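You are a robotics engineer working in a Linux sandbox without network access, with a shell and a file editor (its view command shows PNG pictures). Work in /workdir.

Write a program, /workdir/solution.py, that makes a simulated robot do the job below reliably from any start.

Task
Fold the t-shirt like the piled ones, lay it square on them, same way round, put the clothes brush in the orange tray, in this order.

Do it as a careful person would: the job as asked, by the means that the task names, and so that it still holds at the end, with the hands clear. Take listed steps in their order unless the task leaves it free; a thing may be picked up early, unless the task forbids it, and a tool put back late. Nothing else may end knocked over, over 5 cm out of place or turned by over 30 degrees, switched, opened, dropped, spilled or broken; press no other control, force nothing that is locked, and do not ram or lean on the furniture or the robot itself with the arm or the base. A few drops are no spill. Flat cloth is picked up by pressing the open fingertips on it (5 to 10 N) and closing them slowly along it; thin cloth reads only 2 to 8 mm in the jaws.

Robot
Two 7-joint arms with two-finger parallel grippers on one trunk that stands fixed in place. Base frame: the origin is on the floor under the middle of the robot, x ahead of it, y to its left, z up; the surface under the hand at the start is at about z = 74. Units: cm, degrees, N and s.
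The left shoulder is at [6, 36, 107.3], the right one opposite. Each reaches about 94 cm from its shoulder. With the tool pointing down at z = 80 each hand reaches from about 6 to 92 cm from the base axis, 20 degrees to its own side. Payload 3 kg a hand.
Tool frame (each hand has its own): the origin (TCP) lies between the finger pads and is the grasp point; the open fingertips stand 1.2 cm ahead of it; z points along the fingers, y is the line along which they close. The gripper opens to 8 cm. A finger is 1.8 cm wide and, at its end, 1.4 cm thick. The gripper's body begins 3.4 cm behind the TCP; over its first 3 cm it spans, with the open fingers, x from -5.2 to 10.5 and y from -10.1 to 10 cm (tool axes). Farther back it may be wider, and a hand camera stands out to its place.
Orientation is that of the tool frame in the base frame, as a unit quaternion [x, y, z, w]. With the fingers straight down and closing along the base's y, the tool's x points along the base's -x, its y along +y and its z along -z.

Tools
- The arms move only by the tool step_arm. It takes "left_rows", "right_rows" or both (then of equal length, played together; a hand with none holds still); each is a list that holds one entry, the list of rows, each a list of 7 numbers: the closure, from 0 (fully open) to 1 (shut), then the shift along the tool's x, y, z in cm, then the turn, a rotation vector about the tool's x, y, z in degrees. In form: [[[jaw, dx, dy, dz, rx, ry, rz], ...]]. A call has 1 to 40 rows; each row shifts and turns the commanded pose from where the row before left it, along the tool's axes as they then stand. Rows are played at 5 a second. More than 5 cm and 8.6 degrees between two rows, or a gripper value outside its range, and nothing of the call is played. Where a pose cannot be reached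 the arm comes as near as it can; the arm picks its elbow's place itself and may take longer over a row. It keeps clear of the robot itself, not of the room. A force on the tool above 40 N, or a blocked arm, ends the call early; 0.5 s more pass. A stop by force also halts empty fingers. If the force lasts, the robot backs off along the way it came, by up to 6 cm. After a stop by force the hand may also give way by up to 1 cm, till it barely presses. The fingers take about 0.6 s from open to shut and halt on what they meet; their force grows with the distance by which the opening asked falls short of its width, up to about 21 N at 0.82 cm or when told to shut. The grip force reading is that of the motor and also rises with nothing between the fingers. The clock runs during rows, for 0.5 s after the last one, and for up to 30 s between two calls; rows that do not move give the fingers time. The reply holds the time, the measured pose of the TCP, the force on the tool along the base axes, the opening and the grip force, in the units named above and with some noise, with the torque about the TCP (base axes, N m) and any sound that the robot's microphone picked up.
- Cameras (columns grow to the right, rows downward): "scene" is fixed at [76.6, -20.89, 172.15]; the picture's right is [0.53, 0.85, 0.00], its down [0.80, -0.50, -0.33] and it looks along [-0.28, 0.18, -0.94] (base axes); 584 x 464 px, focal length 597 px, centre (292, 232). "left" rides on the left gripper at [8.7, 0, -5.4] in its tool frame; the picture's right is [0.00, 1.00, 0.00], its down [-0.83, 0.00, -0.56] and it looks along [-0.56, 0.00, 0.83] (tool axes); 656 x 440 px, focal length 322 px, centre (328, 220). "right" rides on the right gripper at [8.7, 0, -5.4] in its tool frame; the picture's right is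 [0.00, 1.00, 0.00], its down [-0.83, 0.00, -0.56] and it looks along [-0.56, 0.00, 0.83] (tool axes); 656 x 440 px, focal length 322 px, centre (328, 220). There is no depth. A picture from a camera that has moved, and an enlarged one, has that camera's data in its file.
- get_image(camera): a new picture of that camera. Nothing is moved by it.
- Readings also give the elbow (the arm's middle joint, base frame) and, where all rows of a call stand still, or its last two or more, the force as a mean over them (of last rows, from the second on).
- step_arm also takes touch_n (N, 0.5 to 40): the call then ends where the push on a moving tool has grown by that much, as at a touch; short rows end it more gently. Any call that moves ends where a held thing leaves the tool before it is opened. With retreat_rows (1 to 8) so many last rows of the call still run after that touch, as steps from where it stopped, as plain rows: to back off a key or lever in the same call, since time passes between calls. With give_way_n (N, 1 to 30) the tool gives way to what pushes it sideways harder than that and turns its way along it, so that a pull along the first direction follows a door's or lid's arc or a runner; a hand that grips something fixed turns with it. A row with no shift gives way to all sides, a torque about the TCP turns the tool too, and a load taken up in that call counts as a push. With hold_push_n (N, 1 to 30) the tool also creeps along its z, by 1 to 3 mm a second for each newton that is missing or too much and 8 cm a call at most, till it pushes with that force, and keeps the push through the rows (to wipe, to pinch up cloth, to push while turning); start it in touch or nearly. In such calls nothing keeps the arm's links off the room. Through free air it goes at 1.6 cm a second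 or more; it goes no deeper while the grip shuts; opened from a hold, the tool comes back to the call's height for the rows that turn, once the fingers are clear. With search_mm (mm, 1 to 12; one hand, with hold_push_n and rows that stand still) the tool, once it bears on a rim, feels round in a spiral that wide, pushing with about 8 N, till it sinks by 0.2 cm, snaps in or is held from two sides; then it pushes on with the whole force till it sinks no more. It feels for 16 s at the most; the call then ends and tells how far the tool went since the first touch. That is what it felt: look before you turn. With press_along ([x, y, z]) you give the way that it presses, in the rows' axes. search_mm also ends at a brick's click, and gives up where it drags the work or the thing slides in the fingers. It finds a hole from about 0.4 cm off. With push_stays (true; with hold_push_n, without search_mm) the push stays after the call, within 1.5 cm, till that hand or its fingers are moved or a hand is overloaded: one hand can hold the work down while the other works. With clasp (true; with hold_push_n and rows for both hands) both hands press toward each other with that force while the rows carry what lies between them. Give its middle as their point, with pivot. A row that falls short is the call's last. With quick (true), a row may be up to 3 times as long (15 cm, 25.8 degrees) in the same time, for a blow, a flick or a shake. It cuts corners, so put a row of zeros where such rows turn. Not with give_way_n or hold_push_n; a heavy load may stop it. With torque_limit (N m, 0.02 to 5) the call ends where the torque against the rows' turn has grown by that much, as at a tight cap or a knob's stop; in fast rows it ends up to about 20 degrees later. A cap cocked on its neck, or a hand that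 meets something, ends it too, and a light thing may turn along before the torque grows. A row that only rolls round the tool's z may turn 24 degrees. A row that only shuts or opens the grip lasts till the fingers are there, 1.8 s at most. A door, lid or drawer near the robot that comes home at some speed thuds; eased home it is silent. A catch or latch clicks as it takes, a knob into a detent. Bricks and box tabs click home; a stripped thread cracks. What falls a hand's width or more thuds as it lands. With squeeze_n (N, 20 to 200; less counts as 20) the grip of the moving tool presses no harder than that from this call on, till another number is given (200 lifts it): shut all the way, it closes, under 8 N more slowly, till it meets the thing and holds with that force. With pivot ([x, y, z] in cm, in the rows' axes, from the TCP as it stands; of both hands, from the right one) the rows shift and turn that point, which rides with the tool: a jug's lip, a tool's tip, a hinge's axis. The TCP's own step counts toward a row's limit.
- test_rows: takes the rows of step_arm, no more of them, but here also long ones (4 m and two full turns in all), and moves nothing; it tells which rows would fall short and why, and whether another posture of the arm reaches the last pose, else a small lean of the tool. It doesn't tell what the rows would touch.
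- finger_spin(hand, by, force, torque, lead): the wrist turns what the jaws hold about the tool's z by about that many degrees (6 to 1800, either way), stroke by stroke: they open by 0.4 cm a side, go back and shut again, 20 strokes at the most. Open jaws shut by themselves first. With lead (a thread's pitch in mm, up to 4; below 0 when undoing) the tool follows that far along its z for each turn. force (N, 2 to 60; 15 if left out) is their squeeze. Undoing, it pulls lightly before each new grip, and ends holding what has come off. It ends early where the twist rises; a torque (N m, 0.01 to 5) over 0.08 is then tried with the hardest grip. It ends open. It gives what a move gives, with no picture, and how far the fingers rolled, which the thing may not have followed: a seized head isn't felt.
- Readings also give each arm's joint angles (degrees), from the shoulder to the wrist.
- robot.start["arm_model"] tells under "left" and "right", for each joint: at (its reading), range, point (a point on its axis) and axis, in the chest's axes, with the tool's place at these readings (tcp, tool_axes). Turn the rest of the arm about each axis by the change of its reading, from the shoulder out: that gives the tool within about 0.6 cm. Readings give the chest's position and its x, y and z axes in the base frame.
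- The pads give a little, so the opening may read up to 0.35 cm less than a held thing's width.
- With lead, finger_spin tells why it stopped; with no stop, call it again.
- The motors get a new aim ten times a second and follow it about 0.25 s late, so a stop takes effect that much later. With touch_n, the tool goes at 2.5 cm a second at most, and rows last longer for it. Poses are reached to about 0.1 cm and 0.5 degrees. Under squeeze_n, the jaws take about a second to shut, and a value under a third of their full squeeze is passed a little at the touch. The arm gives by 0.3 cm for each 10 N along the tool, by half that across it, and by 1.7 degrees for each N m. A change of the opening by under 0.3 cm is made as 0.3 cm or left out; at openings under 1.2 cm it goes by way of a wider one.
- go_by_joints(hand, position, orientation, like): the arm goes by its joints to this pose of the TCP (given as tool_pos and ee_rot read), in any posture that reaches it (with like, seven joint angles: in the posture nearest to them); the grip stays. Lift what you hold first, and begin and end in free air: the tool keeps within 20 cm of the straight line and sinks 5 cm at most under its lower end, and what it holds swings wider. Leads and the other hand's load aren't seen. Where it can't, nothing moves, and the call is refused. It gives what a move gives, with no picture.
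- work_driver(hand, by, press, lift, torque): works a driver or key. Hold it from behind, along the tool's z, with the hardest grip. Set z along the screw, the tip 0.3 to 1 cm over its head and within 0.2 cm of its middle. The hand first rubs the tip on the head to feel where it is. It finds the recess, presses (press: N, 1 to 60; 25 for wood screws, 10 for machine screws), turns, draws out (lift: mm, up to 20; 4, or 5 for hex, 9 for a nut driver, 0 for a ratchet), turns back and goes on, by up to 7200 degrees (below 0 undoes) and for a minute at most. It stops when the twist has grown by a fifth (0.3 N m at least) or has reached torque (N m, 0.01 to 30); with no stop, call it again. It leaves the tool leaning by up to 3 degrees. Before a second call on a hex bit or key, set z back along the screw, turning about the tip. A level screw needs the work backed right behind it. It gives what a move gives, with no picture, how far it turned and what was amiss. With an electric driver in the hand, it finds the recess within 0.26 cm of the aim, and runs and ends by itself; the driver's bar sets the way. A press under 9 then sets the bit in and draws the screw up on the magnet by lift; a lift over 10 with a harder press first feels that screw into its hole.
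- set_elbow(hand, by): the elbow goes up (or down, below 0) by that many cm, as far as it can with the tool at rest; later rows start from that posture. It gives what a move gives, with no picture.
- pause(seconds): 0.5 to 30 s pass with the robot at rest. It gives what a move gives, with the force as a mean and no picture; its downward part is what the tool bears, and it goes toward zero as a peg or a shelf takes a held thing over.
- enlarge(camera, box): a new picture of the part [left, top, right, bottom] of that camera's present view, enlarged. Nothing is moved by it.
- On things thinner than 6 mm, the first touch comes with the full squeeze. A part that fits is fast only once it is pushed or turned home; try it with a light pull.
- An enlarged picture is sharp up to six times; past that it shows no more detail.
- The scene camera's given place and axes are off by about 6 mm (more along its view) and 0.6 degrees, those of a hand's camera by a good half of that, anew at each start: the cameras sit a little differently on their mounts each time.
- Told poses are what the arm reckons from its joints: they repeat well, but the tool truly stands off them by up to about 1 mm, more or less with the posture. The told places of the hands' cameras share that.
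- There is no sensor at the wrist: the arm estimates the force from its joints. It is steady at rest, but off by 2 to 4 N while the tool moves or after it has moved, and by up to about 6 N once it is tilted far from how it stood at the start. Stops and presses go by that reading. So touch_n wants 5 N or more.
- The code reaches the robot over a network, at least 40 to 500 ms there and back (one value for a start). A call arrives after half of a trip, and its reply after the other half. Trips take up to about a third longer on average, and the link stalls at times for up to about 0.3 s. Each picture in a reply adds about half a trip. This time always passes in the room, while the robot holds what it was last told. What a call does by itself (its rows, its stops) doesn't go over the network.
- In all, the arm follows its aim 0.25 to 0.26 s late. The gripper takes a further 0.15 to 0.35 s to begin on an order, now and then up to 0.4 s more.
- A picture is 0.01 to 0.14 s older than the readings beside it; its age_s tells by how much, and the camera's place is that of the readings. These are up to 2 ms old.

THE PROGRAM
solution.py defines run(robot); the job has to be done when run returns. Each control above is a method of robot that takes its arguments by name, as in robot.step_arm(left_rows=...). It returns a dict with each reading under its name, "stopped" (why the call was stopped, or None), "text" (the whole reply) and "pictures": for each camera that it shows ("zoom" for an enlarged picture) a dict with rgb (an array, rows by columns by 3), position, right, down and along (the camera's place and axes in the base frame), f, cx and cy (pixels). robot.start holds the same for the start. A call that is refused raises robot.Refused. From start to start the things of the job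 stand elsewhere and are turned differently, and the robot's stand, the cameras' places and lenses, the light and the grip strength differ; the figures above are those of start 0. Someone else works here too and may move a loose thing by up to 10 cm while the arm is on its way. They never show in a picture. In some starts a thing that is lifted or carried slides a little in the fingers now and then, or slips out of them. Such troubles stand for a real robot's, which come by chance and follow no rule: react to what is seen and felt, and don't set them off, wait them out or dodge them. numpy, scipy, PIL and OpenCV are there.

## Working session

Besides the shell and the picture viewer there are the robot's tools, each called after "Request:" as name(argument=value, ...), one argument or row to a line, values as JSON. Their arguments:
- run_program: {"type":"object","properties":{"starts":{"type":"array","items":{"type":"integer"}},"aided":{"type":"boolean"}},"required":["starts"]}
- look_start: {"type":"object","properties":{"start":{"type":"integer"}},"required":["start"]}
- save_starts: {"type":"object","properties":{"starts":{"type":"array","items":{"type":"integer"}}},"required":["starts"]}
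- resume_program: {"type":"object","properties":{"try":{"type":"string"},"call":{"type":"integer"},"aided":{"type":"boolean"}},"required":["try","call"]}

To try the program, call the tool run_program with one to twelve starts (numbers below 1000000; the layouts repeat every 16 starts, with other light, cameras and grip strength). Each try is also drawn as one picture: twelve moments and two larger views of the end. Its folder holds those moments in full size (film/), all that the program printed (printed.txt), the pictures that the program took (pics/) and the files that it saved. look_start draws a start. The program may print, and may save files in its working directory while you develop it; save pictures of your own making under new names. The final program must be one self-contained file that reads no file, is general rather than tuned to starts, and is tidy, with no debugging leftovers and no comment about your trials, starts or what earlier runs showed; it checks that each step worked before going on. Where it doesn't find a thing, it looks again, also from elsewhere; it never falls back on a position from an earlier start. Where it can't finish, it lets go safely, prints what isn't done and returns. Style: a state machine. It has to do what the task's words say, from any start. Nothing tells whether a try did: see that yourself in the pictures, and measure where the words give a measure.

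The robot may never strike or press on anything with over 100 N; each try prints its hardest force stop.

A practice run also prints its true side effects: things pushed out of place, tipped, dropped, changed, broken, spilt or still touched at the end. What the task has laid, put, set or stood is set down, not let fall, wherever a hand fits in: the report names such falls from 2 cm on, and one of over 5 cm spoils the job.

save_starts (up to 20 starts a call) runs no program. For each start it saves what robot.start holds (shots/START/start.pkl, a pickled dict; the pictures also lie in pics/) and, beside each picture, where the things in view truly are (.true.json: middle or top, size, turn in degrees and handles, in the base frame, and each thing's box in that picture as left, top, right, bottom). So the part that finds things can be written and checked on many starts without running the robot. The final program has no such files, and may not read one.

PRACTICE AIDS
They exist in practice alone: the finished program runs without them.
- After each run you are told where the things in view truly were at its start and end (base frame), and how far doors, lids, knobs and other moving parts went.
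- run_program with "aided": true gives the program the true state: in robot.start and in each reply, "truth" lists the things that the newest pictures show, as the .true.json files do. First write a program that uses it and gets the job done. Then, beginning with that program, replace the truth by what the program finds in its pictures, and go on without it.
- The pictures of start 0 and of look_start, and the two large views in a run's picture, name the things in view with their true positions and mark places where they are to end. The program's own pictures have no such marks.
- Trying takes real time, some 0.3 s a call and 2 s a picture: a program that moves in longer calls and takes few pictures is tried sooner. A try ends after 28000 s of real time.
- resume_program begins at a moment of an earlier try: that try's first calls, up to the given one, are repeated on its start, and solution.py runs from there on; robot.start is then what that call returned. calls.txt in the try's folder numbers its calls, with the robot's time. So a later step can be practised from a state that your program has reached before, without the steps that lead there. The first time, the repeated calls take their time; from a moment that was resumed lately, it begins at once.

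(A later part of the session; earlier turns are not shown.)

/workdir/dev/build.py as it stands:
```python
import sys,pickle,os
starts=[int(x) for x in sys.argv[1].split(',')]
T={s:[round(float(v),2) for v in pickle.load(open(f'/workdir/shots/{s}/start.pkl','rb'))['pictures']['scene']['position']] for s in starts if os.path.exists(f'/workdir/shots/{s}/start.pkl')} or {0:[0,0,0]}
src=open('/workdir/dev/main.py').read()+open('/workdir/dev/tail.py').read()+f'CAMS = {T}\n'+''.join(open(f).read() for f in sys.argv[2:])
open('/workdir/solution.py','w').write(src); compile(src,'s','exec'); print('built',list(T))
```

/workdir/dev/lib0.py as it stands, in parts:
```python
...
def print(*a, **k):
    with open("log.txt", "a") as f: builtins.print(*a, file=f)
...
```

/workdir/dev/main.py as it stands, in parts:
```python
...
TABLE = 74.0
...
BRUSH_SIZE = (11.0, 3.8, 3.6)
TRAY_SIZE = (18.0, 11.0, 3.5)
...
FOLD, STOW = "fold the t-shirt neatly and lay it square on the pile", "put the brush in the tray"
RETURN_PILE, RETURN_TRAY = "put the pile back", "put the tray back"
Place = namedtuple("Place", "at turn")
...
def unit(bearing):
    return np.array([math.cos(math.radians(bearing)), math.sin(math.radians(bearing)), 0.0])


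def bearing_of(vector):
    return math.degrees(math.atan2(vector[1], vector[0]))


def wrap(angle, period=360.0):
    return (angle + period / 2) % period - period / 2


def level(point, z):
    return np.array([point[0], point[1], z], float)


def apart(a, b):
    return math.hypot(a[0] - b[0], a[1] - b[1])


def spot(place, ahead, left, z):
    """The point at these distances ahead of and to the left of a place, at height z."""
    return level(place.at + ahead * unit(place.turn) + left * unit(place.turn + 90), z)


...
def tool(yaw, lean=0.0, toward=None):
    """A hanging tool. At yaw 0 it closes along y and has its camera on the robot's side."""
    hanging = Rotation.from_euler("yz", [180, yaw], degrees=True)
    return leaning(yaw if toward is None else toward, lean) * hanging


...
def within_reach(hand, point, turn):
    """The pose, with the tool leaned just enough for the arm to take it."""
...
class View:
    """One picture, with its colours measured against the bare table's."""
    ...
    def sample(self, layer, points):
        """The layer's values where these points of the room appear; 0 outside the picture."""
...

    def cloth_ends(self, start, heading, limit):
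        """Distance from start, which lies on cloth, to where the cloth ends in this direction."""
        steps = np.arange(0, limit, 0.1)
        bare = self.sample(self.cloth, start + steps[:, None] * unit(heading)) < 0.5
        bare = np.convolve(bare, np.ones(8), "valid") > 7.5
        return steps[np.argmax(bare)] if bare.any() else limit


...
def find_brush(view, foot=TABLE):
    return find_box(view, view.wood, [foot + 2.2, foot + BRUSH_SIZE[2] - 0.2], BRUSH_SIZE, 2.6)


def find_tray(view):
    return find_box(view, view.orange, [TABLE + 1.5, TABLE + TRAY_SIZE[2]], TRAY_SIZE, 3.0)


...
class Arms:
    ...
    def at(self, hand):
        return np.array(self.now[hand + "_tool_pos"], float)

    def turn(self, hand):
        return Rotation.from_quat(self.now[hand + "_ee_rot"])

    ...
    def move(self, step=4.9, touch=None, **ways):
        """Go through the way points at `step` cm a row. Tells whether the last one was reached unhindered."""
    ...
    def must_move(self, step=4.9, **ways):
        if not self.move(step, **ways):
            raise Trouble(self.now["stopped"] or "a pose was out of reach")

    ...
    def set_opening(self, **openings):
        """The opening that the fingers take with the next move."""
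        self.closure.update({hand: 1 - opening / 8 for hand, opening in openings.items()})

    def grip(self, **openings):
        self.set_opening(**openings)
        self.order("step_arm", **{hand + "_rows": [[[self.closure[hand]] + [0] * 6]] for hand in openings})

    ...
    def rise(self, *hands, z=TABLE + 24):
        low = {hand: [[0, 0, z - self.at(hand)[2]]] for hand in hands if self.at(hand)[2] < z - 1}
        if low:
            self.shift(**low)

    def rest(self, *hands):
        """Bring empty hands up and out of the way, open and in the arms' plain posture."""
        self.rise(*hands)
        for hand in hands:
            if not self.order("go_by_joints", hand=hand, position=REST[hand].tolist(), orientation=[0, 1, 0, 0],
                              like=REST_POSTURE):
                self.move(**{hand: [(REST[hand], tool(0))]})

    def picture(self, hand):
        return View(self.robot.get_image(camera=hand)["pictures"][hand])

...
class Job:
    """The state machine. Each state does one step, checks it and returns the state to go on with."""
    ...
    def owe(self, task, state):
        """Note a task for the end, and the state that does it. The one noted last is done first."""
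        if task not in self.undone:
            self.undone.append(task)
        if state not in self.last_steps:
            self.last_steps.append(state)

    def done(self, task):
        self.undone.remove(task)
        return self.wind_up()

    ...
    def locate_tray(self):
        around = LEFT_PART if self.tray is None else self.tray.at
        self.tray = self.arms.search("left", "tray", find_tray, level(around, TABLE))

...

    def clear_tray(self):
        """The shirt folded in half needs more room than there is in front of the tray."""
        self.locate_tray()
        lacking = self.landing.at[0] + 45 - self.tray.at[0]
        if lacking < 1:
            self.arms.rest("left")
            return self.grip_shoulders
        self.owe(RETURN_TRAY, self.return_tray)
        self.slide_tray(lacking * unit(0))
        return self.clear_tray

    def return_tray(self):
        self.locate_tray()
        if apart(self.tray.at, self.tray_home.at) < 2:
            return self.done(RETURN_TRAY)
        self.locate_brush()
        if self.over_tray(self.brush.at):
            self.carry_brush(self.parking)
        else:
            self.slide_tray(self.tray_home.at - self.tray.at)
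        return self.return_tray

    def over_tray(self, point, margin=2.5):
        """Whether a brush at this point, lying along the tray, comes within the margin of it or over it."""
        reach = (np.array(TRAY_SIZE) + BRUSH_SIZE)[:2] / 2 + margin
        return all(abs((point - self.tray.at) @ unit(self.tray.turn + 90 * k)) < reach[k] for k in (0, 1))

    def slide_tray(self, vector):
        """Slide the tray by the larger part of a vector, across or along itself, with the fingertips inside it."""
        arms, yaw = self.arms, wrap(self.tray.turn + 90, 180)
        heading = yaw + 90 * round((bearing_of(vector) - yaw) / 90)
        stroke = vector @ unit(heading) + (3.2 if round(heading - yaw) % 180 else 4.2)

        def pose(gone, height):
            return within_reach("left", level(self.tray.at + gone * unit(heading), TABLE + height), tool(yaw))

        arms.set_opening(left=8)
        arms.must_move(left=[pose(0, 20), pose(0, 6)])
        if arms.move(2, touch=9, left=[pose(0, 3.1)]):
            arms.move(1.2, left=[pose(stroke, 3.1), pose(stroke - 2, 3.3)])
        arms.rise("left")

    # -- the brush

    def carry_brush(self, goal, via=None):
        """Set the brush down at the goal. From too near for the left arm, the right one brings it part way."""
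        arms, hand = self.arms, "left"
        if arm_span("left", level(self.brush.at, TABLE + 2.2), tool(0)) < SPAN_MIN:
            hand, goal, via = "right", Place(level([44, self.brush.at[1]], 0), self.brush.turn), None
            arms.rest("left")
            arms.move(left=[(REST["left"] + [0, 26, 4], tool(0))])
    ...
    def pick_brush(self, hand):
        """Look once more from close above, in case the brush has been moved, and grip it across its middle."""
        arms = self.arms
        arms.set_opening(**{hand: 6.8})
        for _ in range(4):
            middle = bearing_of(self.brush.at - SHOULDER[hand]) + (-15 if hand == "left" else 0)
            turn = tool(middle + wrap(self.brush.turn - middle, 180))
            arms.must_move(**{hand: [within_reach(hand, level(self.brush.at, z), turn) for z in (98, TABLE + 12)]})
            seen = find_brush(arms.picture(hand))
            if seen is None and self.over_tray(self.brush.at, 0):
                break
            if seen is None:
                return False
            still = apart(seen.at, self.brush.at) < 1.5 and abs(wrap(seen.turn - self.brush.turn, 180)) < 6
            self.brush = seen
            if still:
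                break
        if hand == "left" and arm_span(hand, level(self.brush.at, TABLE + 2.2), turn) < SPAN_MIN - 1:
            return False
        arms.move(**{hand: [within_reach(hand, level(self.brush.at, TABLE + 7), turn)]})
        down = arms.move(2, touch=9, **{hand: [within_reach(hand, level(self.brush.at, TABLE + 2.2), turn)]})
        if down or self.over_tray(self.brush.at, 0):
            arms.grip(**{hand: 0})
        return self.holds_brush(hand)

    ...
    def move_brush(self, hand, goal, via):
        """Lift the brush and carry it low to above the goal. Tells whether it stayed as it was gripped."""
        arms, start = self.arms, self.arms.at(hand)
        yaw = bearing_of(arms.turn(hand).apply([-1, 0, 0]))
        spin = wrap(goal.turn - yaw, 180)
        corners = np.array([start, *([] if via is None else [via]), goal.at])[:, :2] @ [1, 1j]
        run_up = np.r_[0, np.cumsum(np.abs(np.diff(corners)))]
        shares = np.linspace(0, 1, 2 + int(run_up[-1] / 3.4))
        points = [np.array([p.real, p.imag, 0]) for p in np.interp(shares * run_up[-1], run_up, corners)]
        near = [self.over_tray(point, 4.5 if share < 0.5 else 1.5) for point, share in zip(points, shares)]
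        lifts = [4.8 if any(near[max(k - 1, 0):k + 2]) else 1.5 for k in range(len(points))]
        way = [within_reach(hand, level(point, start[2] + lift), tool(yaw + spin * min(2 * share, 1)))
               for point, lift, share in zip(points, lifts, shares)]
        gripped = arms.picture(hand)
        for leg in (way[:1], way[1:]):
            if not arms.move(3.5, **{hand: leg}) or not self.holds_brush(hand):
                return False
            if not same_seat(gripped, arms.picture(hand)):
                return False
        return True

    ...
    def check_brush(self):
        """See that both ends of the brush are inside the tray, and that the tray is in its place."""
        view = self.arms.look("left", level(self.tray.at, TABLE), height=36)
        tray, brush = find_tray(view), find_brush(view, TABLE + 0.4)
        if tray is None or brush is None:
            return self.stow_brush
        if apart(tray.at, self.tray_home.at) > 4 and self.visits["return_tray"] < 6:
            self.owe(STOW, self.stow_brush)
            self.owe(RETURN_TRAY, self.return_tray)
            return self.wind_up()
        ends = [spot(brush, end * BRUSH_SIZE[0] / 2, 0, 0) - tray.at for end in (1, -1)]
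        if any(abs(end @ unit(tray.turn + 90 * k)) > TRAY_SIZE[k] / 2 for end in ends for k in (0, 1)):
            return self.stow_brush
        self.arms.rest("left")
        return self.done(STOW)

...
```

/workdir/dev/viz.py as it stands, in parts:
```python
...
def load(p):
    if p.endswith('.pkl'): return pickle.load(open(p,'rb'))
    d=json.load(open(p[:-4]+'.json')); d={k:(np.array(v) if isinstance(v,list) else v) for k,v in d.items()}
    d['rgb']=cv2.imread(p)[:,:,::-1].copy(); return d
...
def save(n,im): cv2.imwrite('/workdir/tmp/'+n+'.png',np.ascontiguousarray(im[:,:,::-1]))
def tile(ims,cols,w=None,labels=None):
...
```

```bash
cd /workdir/dev; python3 -c "
from viz import *
import main as M
fs=[f for f in sorted(glob.glob('/workdir/runs/073_start208/pics/*_left.png')) if int(f.split('/')[-1][:3])>100]
print(len(fs))
ims=[];lab=[]
for f in fs[:36]:
    p=load(f); v=M.View(p); b=M.find_brush(v); t=M.find_tray(v)
    print(f[-12:-9], 'B',b and (b.at[:2].round(1).tolist(),round(b.turn)),'T', t and (t.at[:2].round(1).tolist(),round(t.turn)), round(p['position'][2]))
    ims.append(p['rgb']); lab.append(f[-12:-9])
save('a',tile(ims[:30],6,260,lab))
"
```

```text
60
107 B ([80.4, 28.4], -90) T ([83.4, 8.3], 58) 126
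108 B ([80.4, 28.4], -90) T ([83.4, 8.3], 58) 126
166 B ([80.4, 28.3], -90) T ([83.4, 8.2], 57) 126
168 B ([80.6, 28.4], -90) T ([83.5, 8.2], 58) 126
170 B ([80.8, 28.8], -90) T None 91
174 B None T None 82
176 B None T None 86
179 B None T None 87
184 B ([83.9, 7.8], 56) T ([83.1, 8.5], 57) 110
186 B ([83.7, 7.8], 56) T ([83.0, 8.4], 57) 126
188 B ([83.8, 7.8], 55) T ([82.9, 8.3], 57) 126
191 B ([83.2, 8.0], 56) T None 92
195 B None T None 84
197 B None T None 88
199 B None T None 85
205 B ([79.9, 28.5], -90) T ([82.8, 8.5], 57) 126
207 B ([80.0, 28.5], -90) T ([82.8, 8.5], 57) 126
213 B ([79.8, 28.6], -90) T ([78.2, 11.5], 57) 126
215 B ([80.0, 28.5], -90) T ([78.3, 11.5], 58) 126
218 B ([80.2, 28.9], -90) T None 91
222 B None T None 82
224 B None T None 86
226 B None T None 86
231 B ([80.5, 28.5], -90) T ([78.3, 11.5], 58) 126
234 B ([80.7, 28.6], -90) T ([78.3, 11.6], 58) 126
236 B ([80.9, 28.8], -90) T None 91
240 B None T None 82
242 B None T None 86
244 B None T None 86
250 B ([80.5, 28.5], -90) T ([78.2, 11.5], 58) 126
252 B ([80.7, 28.4], -90) T ([78.3, 11.5], 58) 126
254 B ([80.9, 28.8], -90) T None 91
258 B None T None 82
260 B None T None 86
262 B None T None 86
268 B ([80.5, 28.4], -90) T ([78.3, 11.5], 57) 126
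```

View /workdir/tmp/a.png

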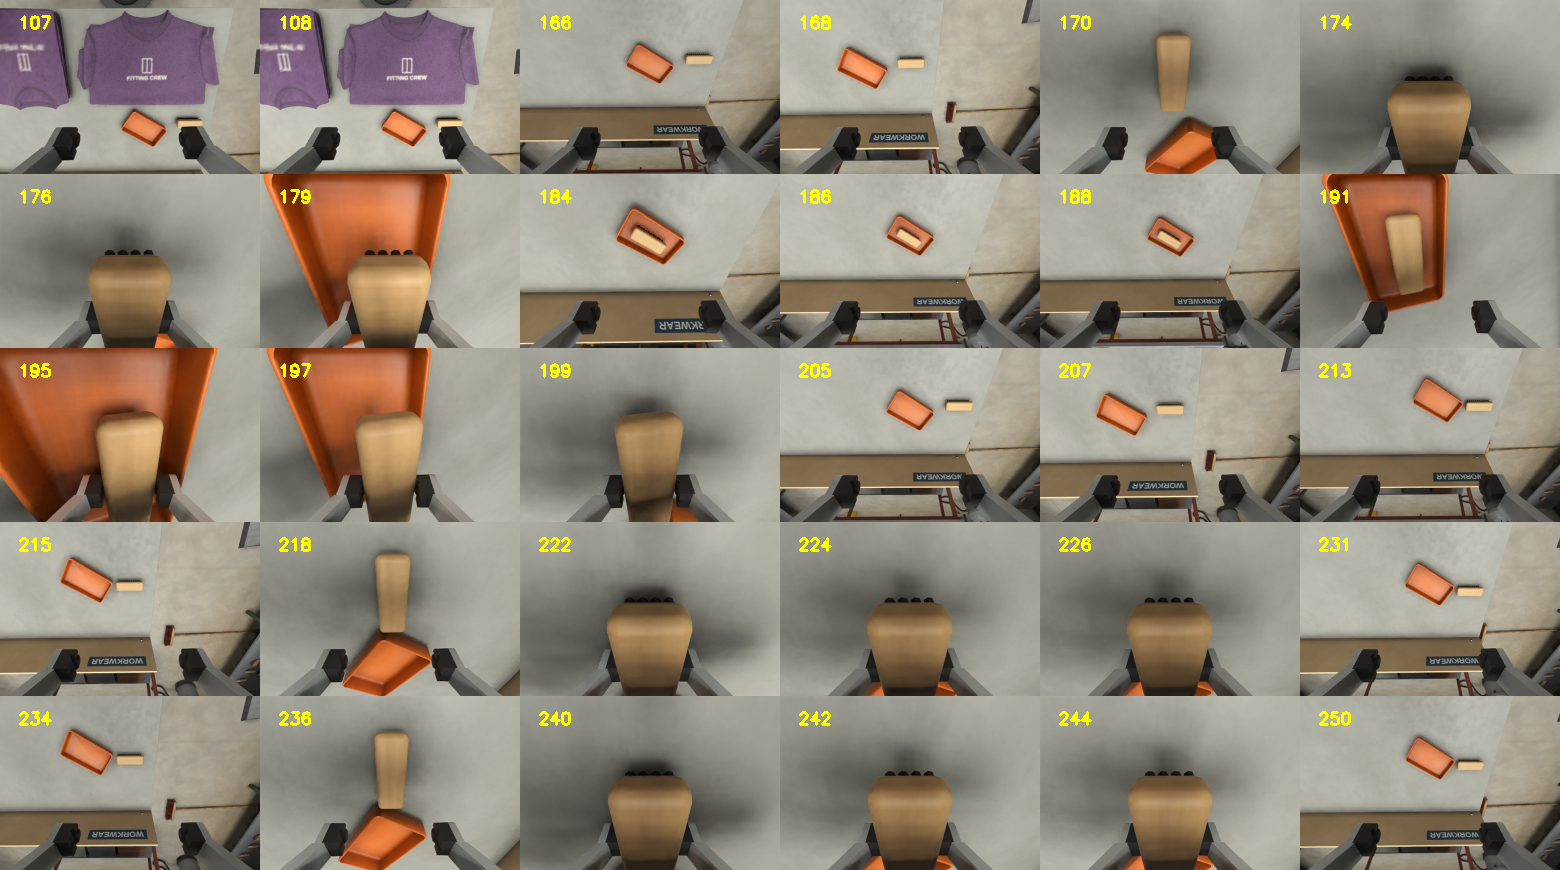

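```bash
cd /workdir/dev; python3 -c "
from viz import *
import main as M
fs=[f for f in sorted(glob.glob('/workdir/runs/073_start208/pics/*_left.png')) if 0<int(f.split('/')[-1][:3])<100]
ims=[];lab=[]
for f in fs:
    p=load(f); v=M.View(p); b=M.find_brush(v); t=M.find_tray(v)
    print(f[-12:-9], 'B',b and (b.at[:2].round(1).tolist(),round(b.turn)),'T', t and (t.at[:2].round(1).tolist(),round(t.turn)), p['position'].round(1))
    ims.append(p['rgb']); lab.append(f[-12:-9])
save('a',tile(ims[:18],6,280,lab))
"; sed -n 8,48p ../runs/073_start208/calls.txt | tr '\n' ';'
```

```text
008 B ([58.6, 3.0], -7) T ([76.9, 9.8], -89) [ 49.  20. 126.]
010 B ([58.6, 3.0], -8) T ([77.0, 9.8], -90) [ 49.   20.1 126. ]
013 B ([58.6, 3.3], -8) T ([76.4, 10.1], -90) [50.   4.2 91.4]
018 B None T None [50.   4.4 81.7]
020 B None T None [50.   4.4 83.1]
023 B None T None [80.8 37.5 83.2]
029 B ([80.9, 23.1], -88) T ([83.4, 8.2], 57) [ 61.8  28.8 126. ]
032 B ([81.0, 23.4], -87) T ([83.5, 8.6], 59) [80.4 31.8 91.5]
037 B None T None [80.5 32.2 81.6]
039 B None T None [80.6 32.1 86.4]
041 B None T None [80.8 37.5 83.2]
048 B ([80.7, 28.4], -90) T ([83.4, 8.2], 58) [ 62.1  29.  126.2]
050 B ([80.4, 28.3], -90) T ([83.4, 8.3], 58) [ 55.9   9.8 126.1]
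056 B None T None [ 38.4 -13.7  93.4]
068 B None T None [37.2 31.  86.4]
077 B ([80.4, 28.3], -90) T ([83.3, 8.3], 58) [ 48.8   2.3 126. ]
8 8.1 s step_arm;9 8.3 s get_image;10 11.1 s step_arm;11 11.3 s get_image;12 12.6 s step_arm;13 15.1 s step_arm;14 17.1 s step_arm;15 17.3 s get_image;16 18.3 s step_arm;17 18.5 s get_image;18 23.7 s step_arm;19 23.9 s get_image;20 25.7 s step_arm;21 27.0 s step_arm;22 28.7 s step_arm;23 31.7 s step_arm;24 31.9 s get_image;25 35.7 s step_arm;26 35.9 s get_image;27 37.1 s step_arm;28 39.7 s step_arm;29 41.5 s step_arm;30 41.6 s get_image;31 42.8 s step_arm;32 43.0 s get_image;33 46.2 s step_arm;34 46.4 s get_image;35 47.8 s step_arm;36 49.5 s step_arm;37 51.2 s step_arm;38 54.1 s step_arm;39 54.3 s get_image;40 56.1 s step_arm;41 56.3 s get_image;42 59.3 s go_by_joints;43 60.6 s step_arm;44 60.8 s get_image;45 64.0 s step_arm;46 64.2 s get_image;47 64.5 s get_image;48 66.2 s step_arm;
```

View /workdir/tmp/a.png

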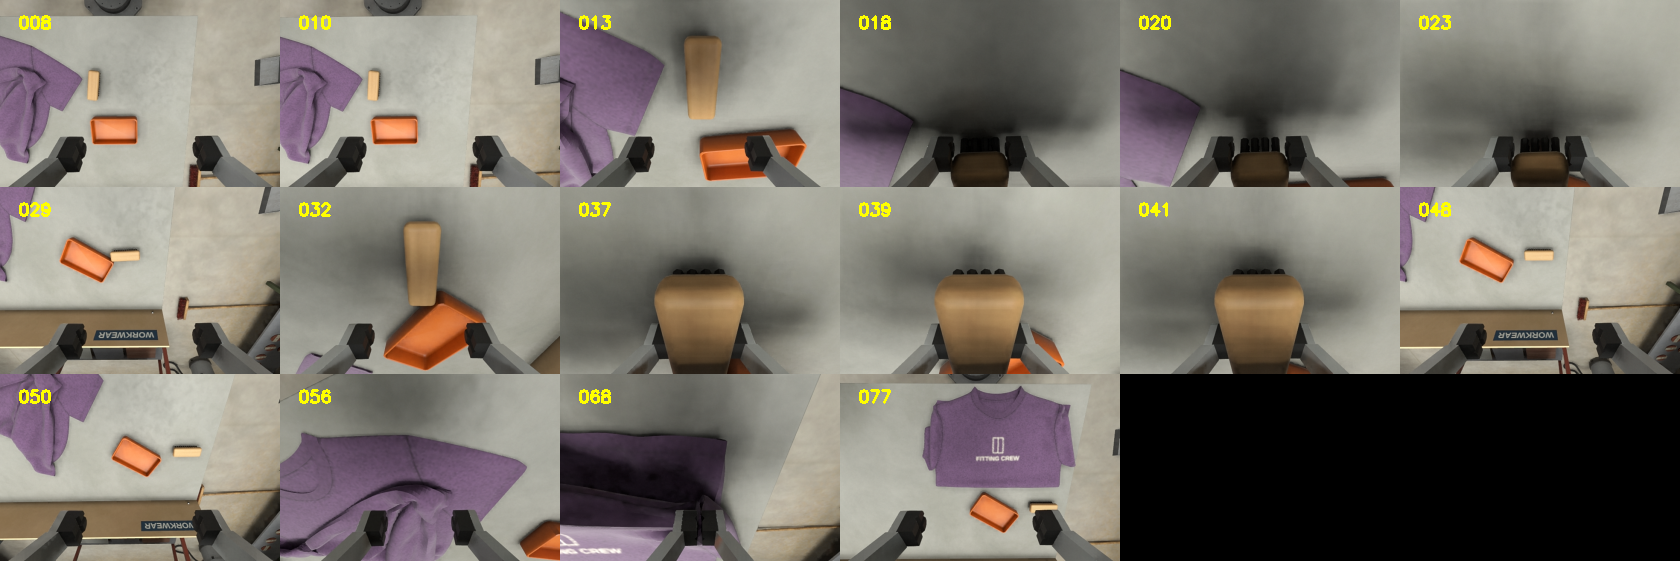

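```bash
cd /workdir/dev; python3 - <<'E'
from viz import *
import main as M
def ext(v,layer,start,heading,limit):
    steps=np.arange(0,limit,0.1)
    bare=v.sample(layer,start+steps[:,None]*M.unit(heading))<0.5
    bare=np.convolve(bare,np.ones(8),'valid')>7.5
    return steps[np.argmax(bare)] if bare.any() else limit
for run in ('073','071','069'):
  out=[]
  for d in sorted(glob.glob(f'/workdir/runs/{run}_*')):
    o=[]
    for f in sorted(glob.glob(d+'/pics/*_[lr]*.png')):
        j=json.load(open(f[:-4]+'.json'))
        if not 80.9<j['position'][2]<82.6: continue
        p=load(f); v=M.View(p)
        # tool axes from the camera's
        A=np.array([p['right'],p['down'],p['along']]); T=np.array([[0,1,0],[-.83,0,-.56],[-.56,0,.83]])
        R=A.T@T; tcp=p['position']-R@M.CAMERA_MOUNT; h=M.bearing_of(R[:,0])
        o.append(round(1+ext(v,v.wood,M.level(tcp+M.unit(h),77.3),h,9),1))
    out.append(d.split('start')[1]+':'+' '.join(map(str,o)))
  print(run,' | '.join(out))
E
python3 - <<'E'
import json
for t in json.load(open('/workdir/shots/0/pics/000_scene.true.json')) if False else []: pass
import glob
f=glob.glob('/workdir/shots/0/**/*scene*.true.json',recursive=True)[0]
d=json.load(open(f)); d=d if isinstance(d,list) else d.get('things',d)
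for t in d:
    if 'tray' in t['name']: print(t)
E
```

```text
073 208:2.0 6.2 6.2 6.3 6.2 6.3 6.2 6.3 6.3 6.2 | 209:6.3 6.4 | 210:6.4 6.1 | 211:6.2 6.2 | 212:6.3 6.4 | 213:6.2 6.2 | 214:6.3 6.3 | 215:6.3 6.3 | 216:6.3 6.2 | 217:6.2 6.2 | 218:6.3 6.3 | 219:6.3 6.4
071 0:6.4 6.4 | 10:6.4 6.2 6.4 | 12:6.3 6.3 6.4 | 13:6.2 6.4 6.3 | 14:6.3 6.4 6.3 | 15:6.2 6.4 | 3:6.3 6.4 | 4:6.3 6.3 | 5:6.3 6.3 | 6:6.4 6.2 | 7:6.3 6.5 | 9:6.3 6.3
069 0:6.4 6.3 | 1:6.2 6.2 | 10:6.3 6.3 | 11:6.3 6.1 6.2 | 12:6.4 6.4 6.3 | 13:6.2 6.3 6.3 6.2 | 14:6.3 6.4 | 2:6.2 6.2 | 3:6.3 6.4 | 5:6.3 6.3 | 8:6.3 6.4 | 9:6.2 6.3
{'name': 'crew tray', 'top': [77.0, 10.0, 74.4], 'size': [17.2, 10.2], 'yaw': -90.0}
{'name': 'orange tray', 'centre': [77.0, 10.0, 75.7], 'size': [18.0, 11.0, 3.5], 'yaw': -90.0, 'tilt': 0, 'foot_top_z': [74.0, 77.5], 'box': [388, 280, 517, 395]}
```

```bash
cd /workdir/dev; python3 - <<'E'
s=open('main.py').read()
def rep(a,b,n=1):
    global s
    assert s.count(a)==n,(s.count(a),a)
    s=s.replace(a,b)
rep('''def spot(place, ahead, left, z):''','''def matches(place, other, distance, angle):
    """Whether two places of an oblong thing differ by less than this distance and angle."""
    return apart(place.at, other.at) < distance and abs(wrap(place.turn - other.turn, 180)) < angle


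def spot(place, ahead, left, z):''')
rep('''    def cloth_ends(self, start, heading, limit):
        """Distance from start, which lies on cloth, to where the cloth ends in this direction."""
        steps = np.arange(0, limit, 0.1)
        bare = self.sample(self.cloth, start + steps[:, None] * unit(heading)) < 0.5
        bare = np.convolve(bare, np.ones(8), "valid") > 7.5
        return steps[np.argmax(bare)] if bare.any() else limit
''','''    def extent(self, layer, start, heading, limit):
        """Distance from start to where this colour ends in this direction."""
        steps = np.arange(0, limit, 0.1)
        bare = self.sample(layer, start + steps[:, None] * unit(heading)) < 0.5
        bare = np.convolve(bare, np.ones(8), "valid") > 7.5
        return steps[np.argmax(bare)] if bare.any() else limit

    def cloth_ends(self, start, heading, limit):
        return self.extent(self.cloth, start, heading, limit)
''')
a=s.index('    def clear_tray(self):');b=s.index('    # -- the brush')
s=s[:a]+'''    def clear_tray(self):
        """The shirt folded in half needs more room than there is in front of the tray."""
        self.locate_tray()
        home = self.tray_home
        aside = Place(level([max(home.at[0], self.landing.at[0] + 45), home.at[1]], 0), home.turn)
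        if matches(self.tray, aside, 1.5, 8):
            self.arms.rest("left")
            return self.grip_shoulders
        self.owe(RETURN_TRAY, self.return_tray)
        self.slide_tray(aside)
        return self.clear_tray

    def return_tray(self):
        self.locate_tray()
        if matches(self.tray, self.tray_home, 1.5, 8):
            return self.done(RETURN_TRAY)
        self.slide_tray(self.tray_home)
        return self.return_tray

    def slide_tray(self, goal):
        """Take the tray by its near wall and slide it to the goal."""
        arms = self.arms

        def at_wall(place, height):
            across = wrap(place.turn + 90, 180)
            wall = place.at - (TRAY_SIZE[1] / 2 - 0.2) * unit(across)
            return within_reach("left", level(wall, TABLE + height), tool(across - 90))

        arms.set_opening(left=3.2)
        arms.must_move(left=[at_wall(self.tray, 20), at_wall(self.tray, 6)])
        if arms.move(2, touch=9, left=[at_wall(self.tray, 2.8)]):
            arms.grip(left=0)
            arms.move(1.5, left=[at_wall(goal, 2.9)])
            arms.grip(left=3.2)
        arms.rise("left")

    def over_tray(self, point, margin):
        """Whether a brush at this point, lying along the tray, comes within the margin of it or over it."""
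        reach = (np.array(TRAY_SIZE) + BRUSH_SIZE)[:2] / 2 + margin
        return all(abs((point - self.tray.at) @ unit(self.tray.turn + 90 * k)) < reach[k] for k in (0, 1))

'''+s[b:]
rep('''            still = apart(seen.at, self.brush.at) < 1.5 and abs(wrap(seen.turn - self.brush.turn, 180)) < 6
''','''            still = matches(seen, self.brush, 1.5, 6)
''')
rep('''        """Lift the brush and carry it low to above the goal. Tells whether it stayed as it was gripped."""
        arms, start = self.arms, self.arms.at(hand)
        yaw = bearing_of(arms.turn(hand).apply([-1, 0, 0]))
''','''        """Carry the brush low to above the goal. Tells whether it sat in the middle of the jaws all the way."""
        arms, start = self.arms, self.arms.at(hand)
        yaw = bearing_of(arms.turn(hand).apply([-1, 0, 0]))
        gripped = arms.picture(hand)
        jutting = 1 + gripped.extent(gripped.wood, start - unit(yaw), yaw + 180, 9)
        if abs(jutting - BRUSH_SIZE[0] / 2) > 1.6 and not self.over_tray(start, 1):
            return False
''')
rep('''        gripped = arms.picture(hand)
        for leg in''','''        for leg in''')
rep('''        if apart(tray.at, self.tray_home.at) > 4 and self.visits["return_tray"] < 6:
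            self.owe(STOW, self.stow_brush)
''','''        if not matches(tray, self.tray_home, 3.5, 20) and self.visits["return_tray"] < 6:
            self.owe(STOW, self.check_brush)
''')
open('main.py','w').write(s)
E
awk 'length>120{print FILENAME": "FNR": "length}' main.py; grep -n "over_tray(" main.py
cat > v.py <<'E'
STOP_AT = None
def skip(self):
    # knock the tray askew, then go straight to the last steps
    self.slide_tray(Place(self.tray.at + [3, -2.5, 0], self.tray.turn + (33 if self.tray.at[1] > 17 else -33)))
    self.owe(RETURN_TRAY, self.return_tray)
    return self.done(FOLD)
skip.__name__ = "grip_shoulders"
Job.grip_shoulders = skip
E
python3 build.py 0,1,2,3,4,5,6,7,8,9,10,11,12,13,14,15 v.py
```

```text
594:    def over_tray(self, point, margin):
610:            if not steady and self.holds_brush(hand) and self.over_tray(arms.at(hand), 0):
613:                floor = TABLE + (0.4 if self.over_tray(arms.at(hand), -3) else 0)
630:            if seen is None and self.over_tray(self.brush.at, 0):
642:        if down or self.over_tray(self.brush.at, 0):
656:        if abs(jutting - BRUSH_SIZE[0] / 2) > 1.6 and not self.over_tray(start, 1):
663:        near = [self.over_tray(point, 4.5 if share < 0.5 else 1.5) for point, share in zip(points, shares)]
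built [0, 1, 2, 3, 4, 5, 6, 7, 8, 9, 10, 11, 12, 13, 14, 15]
```

Request:
run_program(
  starts=[208,1,11,12,9,14],
  aided=true,
)

```text
start 208: the program ran to its end; ended at 150 s after 95 calls; force stops 0; side effects: none; picture: runs/074_start208/film.png
truly, at the start (base frame, cm): purple t-shirt middle [63.6, -33.6, 75.1], its own corners (two of the hem, then the upper outer ends) [[61.9, -19.8, 77.4], [93.6, -29.3, 74.2], [54.4, -3.1, 74.1], [64.2, -67.0, 74.1]], the middle of its top edge [42.0, -39.3, 74.2], 53% lying open; clothes brush middle [58.6, 3.3, 75.8], turned 172.0 degrees; crew tray top [77.0, 10.0, 74.4], turned -90.0 degrees; orange tray middle [77.0, 10.0, 75.7], turned -90.0 degrees
truly, at the end (base frame, cm): purple t-shirt middle [63.6, -33.6, 75.1], its own corners (two of the hem, then the upper outer ends) [[61.9, -19.8, 77.4], [93.6, -29.3, 74.2], [54.4, -3.1, 74.1], [64.2, -67.0, 74.1]], the middle of its top edge [42.0, -39.3, 74.2], 53% lying open; clothes brush middle [76.9, 9.6, 76.2], turned 90.0 degrees; crew tray top [77.0, 10.1, 74.4], turned -90.0 degrees
The job is done.

start 1: the program ran to its end; ended at 112 s after 71 calls; force stops 0; side effects: none; picture: runs/074_start1/film.png
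truly, at the start (base frame, cm): purple t-shirt middle [48.0, -17.5, 75.1], its own corners (two of the hem, then the upper outer ends) [[46.2, -3.7, 77.4], [77.9, -13.1, 74.2], [38.7, 12.9, 74.1], [48.8, -50.9, 74.1]], the middle of its top edge [26.4, -23.4, 74.2], 53% lying open; clothes brush middle [41.1, 28.7, 75.8], turned 164.0 degrees; crew tray top [62.0, 25.0, 74.4], turned -90.0 degrees; orange tray middle [62.0, 25.0, 75.7], turned -90.0 degrees
truly, at the end (base frame, cm): purple t-shirt middle [48.0, -17.5, 75.1], its own corners (two of the hem, then the upper outer ends) [[46.2, -3.7, 77.4], [77.9, -13.1, 74.2], [38.7, 12.9, 74.1], [48.8, -50.9, 74.1]], the middle of its top edge [26.4, -23.4, 74.2], 53% lying open; clothes brush middle [62.2, 25.6, 76.2], turned 90.0 degrees; crew tray top [62.1, 25.1, 74.4], turned -90.0 degrees; orange tray middle [62.1, 25.1, 75.7], turned -90.0 degrees
The job is done.

start 11: the program ran to its end; ended at 151 s after 102 calls; force stops 0; side effects: none; picture: runs/074_start11/film.png
truly, at the start (base frame, cm): purple t-shirt middle [46.8, -24.4, 75.1], its own corners (two of the hem, then the upper outer ends) [[45.0, -10.6, 77.4], [76.7, -20.1, 74.2], [37.6, 6.1, 74.1], [47.4, -57.8, 74.1]], the middle of its top edge [25.2, -30.2, 74.2], 53% lying open; clothes brush middle [38.0, 24.7, 75.8], turned 9.0 degrees; crew tray top [62.0, 20.0, 74.4], turned -90.0 degrees; orange tray middle [62.0, 20.0, 75.7], turned -90.0 degrees
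truly, at the end (base frame, cm): purple t-shirt middle [46.8, -24.4, 75.1], its own corners (two of the hem, then the upper outer ends) [[45.0, -10.6, 77.4], [76.7, -20.1, 74.2], [37.6, 6.1, 74.1], [47.4, -57.8, 74.1]], the middle of its top edge [25.2, -30.2, 74.2], 53% lying open; clothes brush middle [60.1, 19.7, 76.2], turned 90.0 degrees; crew tray top [60.8, 19.6, 74.4], turned -90.0 degrees; orange tray middle [60.8, 19.6, 75.7], turned -90.0 degrees
The job is done.

start 12: the program ran to its end; ended at 294 s after 200 calls; force stops 0; side effects: none; picture: runs/074_start12/film.png
truly, at the start (base frame, cm): purple t-shirt middle [51.8, -34.4, 75.1], its own corners (two of the hem, then the upper outer ends) [[50.1, -20.6, 77.4], [81.7, -30.1, 74.2], [42.6, -3.9, 74.1], [52.4, -67.8, 74.1]], the middle of its top edge [30.2, -40.2, 74.2], 53% lying open; clothes brush middle [38.6, 11.5, 75.8], turned -23.0 degrees; crew tray top [67.0, 10.0, 74.4], turned -90.0 degrees; orange tray middle [67.0, 10.0, 75.7], turned -90.0 degrees
truly, at the end (base frame, cm): purple t-shirt middle [51.8, -34.4, 75.1], its own corners (two of the hem, then the upper outer ends) [[50.1, -20.6, 77.4], [81.7, -30.1, 74.2], [42.6, -3.9, 74.1], [52.4, -67.8, 74.1]], the middle of its top edge [30.2, -40.2, 74.2], 53% lying open; clothes brush middle [63.2, 28.2, 75.8], turned -88.0 degrees; crew tray top [67.3, 10.0, 74.4], turned -89.0 degrees
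Trouble in stow_brush: too many attempts
Trouble in stow_brush: too many attempts
Not done: put the brush in the tray

start 9: the program ran to its end; ended at 119 s after 71 calls; force stops 0; side effects: none; picture: runs/074_start9/film.png
truly, at the start (base frame, cm): purple t-shirt middle [56.8, -19.4, 75.1], its own corners (two of the hem, then the upper outer ends) [[55.0, -5.6, 77.4], [86.7, -15.1, 74.2], [47.6, 11.1, 74.1], [57.4, -52.8, 74.1]], the middle of its top edge [35.2, -25.2, 74.2], 53% lying open; clothes brush middle [55.2, 24.8, 75.8], turned 75.0 degrees; crew tray top [72.0, 25.0, 74.4], turned -90.0 degrees; orange tray middle [72.0, 25.0, 75.7], turned -90.0 degrees
truly, at the end (base frame, cm): purple t-shirt middle [56.8, -19.4, 75.1], its own corners (two of the hem, then the upper outer ends) [[55.0, -5.6, 77.4], [86.7, -15.1, 74.2], [47.6, 11.1, 74.1], [57.4, -52.8, 74.1]], the middle of its top edge [35.2, -25.2, 74.2], 53% lying open; clothes brush middle [72.6, 25.6, 76.2], turned 90.0 degrees; crew tray top [72.1, 25.3, 74.4], turned -90.0 degrees; orange tray middle [72.1, 25.3, 75.7], turned -90.0 degrees
The job is done.

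start 14: the program ran to its end; ended at 102 s after 71 calls; force stops 0; side effects: none; picture: runs/074_start14/film.png
truly, at the start (base frame, cm): purple t-shirt middle [61.8, -24.4, 75.1], its own corners (two of the hem, then the upper outer ends) [[60.0, -10.6, 77.4], [91.7, -20.1, 74.2], [52.6, 6.1, 74.1], [62.4, -57.8, 74.1]], the middle of its top edge [40.2, -30.2, 74.2], 53% lying open; clothes brush middle [47.9, 17.1, 75.8], turned -75.0 degrees; crew tray top [77.0, 20.0, 74.4], turned -90.0 degrees; orange tray middle [77.0, 20.0, 75.7], turned -90.0 degrees
truly, at the end (base frame, cm): purple t-shirt middle [61.8, -24.4, 75.1], its own corners (two of the hem, then the upper outer ends) [[60.0, -10.6, 77.4], [91.7, -20.1, 74.2], [52.6, 6.1, 74.1], [62.4, -57.8, 74.1]], the middle of its top edge [40.2, -30.2, 74.2], 53% lying open; clothes brush middle [76.6, 20.2, 76.2], turned -90.0 degrees; crew tray top [76.7, 19.9, 74.4], turned -90.0 degrees
The job is done.
```

```bash
cd /workdir/dev; cat > brushview.py <<'E'
from viz import *
import main as M
d=glob.glob('/workdir/runs/'+sys.argv[1])[0]; a,b=int(sys.argv[2]),int(sys.argv[3])
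fs=sorted(glob.glob(d+'/snap_*.pkl'))[a:b]
ims=[];lab=[]
for f in fs:
    p=load(f); v=M.View(p); B=M.find_brush(v)
    tr=[(x['name'][-5:],x['centre'],x.get('yaw'),x.get('tilt')) for x in p.get('truth') or [] if 'brush' in x['name'] or 'orange' in x['name']]
    print(f.split('snap_')[1][:14], B and (B.at[:2].round(1).tolist(),round(B.turn)), *tr)
    ims.append(p['rgb']); lab.append(f.split('snap_')[1][:8])
save('a',tile(ims,6,260,lab))
E
ls ../runs/074_start12/snap* | wc -l; python3 brushview.py 074_start12 11 35;  awk '/== stow_brush/{c++} c>=1&&c<=2' ../runs/074_start12/log.txt | cut -c1-62 | head -30
```

```text
70
12_return_tray ([71.0, 28.0], -90) ('brush', [71.3, 28.2, 75.8], -90.0, 0)
13_return_tray ([70.8, 28.0], -90) ('brush', [71.3, 28.2, 75.8], -90.0, 0)
14_stow_brush_ ([70.9, 28.2], -90) ('brush', [71.3, 28.2, 75.8], -90.0, 0) (' tray', [67.3, 10.0, 75.7], -89.0, 0)
15_stow_brush_ ([71.1, 27.8], -90) ('brush', [71.3, 28.2, 75.8], -90.0, 0)
16_stow_brush_ ([71.1, 28.3], -90) ('brush', [71.3, 28.2, 75.8], -90.0, 0) (' tray', [67.3, 10.0, 75.7], -89.0, 0)
17_stow_brush_ None ('brush', [71.1, 28.2, 75.8], -90.0, 0) (' tray', [67.3, 10.0, 75.7], -89.0, 0)
18_check_brush ([61.8, 26.6], -73) ('brush', [63.2, 28.2, 75.8], -88.0, 180) (' tray', [67.3, 10.0, 75.7], -89.0, 0)
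19_stow_brush_ ([62.6, 27.2], -88) ('brush', [63.2, 28.2, 75.8], -88.0, 180) (' tray', [67.3, 10.0, 75.7], -89.0, 0)
20_stow_brush_ ([62.7, 27.9], -88) ('brush', [63.2, 28.2, 75.8], -88.0, 180)
21_stow_brush_ None ('brush', [63.2, 28.2, 75.8], -88.0, 180) (' tray', [67.3, 10.0, 75.7], -89.0, 0)
22_check_brush ([62.8, 26.8], -90) ('brush', [63.2, 28.2, 75.8], -88.0, 180) (' tray', [67.3, 10.0, 75.7], -89.0, 0)
23_stow_brush_ ([61.8, 27.1], -76) ('brush', [63.2, 28.2, 75.8], -88.0, 180) (' tray', [67.3, 10.0, 75.7], -89.0, 0)
24_stow_brush_ ([62.8, 27.8], -88) ('brush', [63.2, 28.2, 75.8], -88.0, 180)
25_stow_brush_ None ('brush', [63.2, 28.2, 75.8], -88.0, 180) (' tray', [67.3, 10.0, 75.7], -89.0, 0)
26_check_brush ([62.3, 27.0], -82) ('brush', [63.2, 28.2, 75.8], -88.0, 180) (' tray', [67.3, 10.0, 75.7], -89.0, 0)
27_stow_brush_ ([62.6, 27.1], -88) ('brush', [63.2, 28.2, 75.8], -88.0, 180) (' tray', [67.3, 10.0, 75.7], -89.0, 0)
28_stow_brush_ ([62.8, 27.9], -90) ('brush', [63.2, 28.2, 75.8], -88.0, 180)
29_stow_brush_ None ('brush', [63.2, 28.2, 75.8], -88.0, 180) (' tray', [67.3, 10.0, 75.7], -89.0, 0)
30_check_brush ([62.4, 27.3], -83) ('brush', [63.2, 28.2, 75.8], -88.0, 180) (' tray', [67.3, 10.0, 75.7], -89.0, 0)
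31_stow_brush_ ([62.2, 27.3], -81) ('brush', [63.2, 28.2, 75.8], -88.0, 180) (' tray', [67.3, 10.0, 75.7], -89.0, 0)
32_stow_brush_ ([62.7, 27.8], -90) ('brush', [63.2, 28.2, 75.8], -88.0, 180)
33_stow_brush_ None ('brush', [63.2, 28.2, 75.8], -88.0, 180) (' tray', [67.3, 10.0, 75.7], -89.0, 0)
34_check_brush ([62.6, 26.9], -86) ('brush', [63.2, 28.2, 75.8], -88.0, 180) (' tray', [67.3, 10.0, 75.7], -89.0, 0)
35_stow_brush_ ([62.6, 27.3], -89) ('brush', [63.2, 28.2, 75.8], -88.0, 180) (' tray', [67.3, 10.0, 75.7], -89.0, 0)
(106) == stow_brush after call 51
(108) 52 step 85.5 l:[61.7,9.6,119.3] F=-0.6 w=8.0 j=[18,17,7,
(110) 54 step 87.4 l:[67.6,27.8,119.2] F=0.4 w=8.0 j=[7,20,0,7
(115) 56 step 91.2 l:[71.1,28.0,86.0] F=0.4 w=6.79 j=[0,34,8,1
(117) 58 step 92.7 l:[71.0,28.3,81.0] F=1.3 w=6.79 j=[0,40,7,1
(119) 59 step 95.2 l:[71.2,28.3,76.3] F=1.8 w=6.79 j=[0,45,7,1
(120) 60 step 97.0 l:[71.2,28.2,76.2] F=1.4 w=3.74 j=[0,45,7,1
(123) 62 step 98.7 l:[71.1,28.2,81.0] F=0.2 w=2.77 j=[0,40,7,1
(123)    STOP stopped in row 2 (left hand): the held thing lef
(125) 63 step 100.0 l:[71.1,28.2,81.0] F=0.3 w=5.77 j=[0,40,7,
(126) 64 step 101.5 l:[71.0,28.3,98.0] F=0.9 w=5.77 j=[-2,24,1
(126) == check_brush after call 64
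(129) 65 step 104.4 l:[67.4,9.4,103.0] F=-0.6 w=8.0 j=[20,31,3
(131) == stow_brush after call 66
(132) 67 step 106.2 l:[61.8,9.6,119.3] F=0.8 w=8.0 j=[21,17,4,
(135) 69 step 108.8 l:[67.6,28.1,119.0] F=-0.4 w=8.0 j=[9,20,-
(140) 71 step 113.4 l:[62.8,28.0,86.0] F=-0.4 w=6.79 j=[3,22,5
(142) 73 step 115.1 l:[62.8,28.0,86.0] F=-0.4 w=5.77 j=[3,22,5
(143) 74 step 116.3 l:[62.8,28.1,98.0] F=0.8 w=5.77 j=[2,10,6,
(143) == check_brush after call 74
(146) 75 step 119.2 l:[67.5,9.5,103.0] F=1.2 w=8.0 j=[22,31,0,
```

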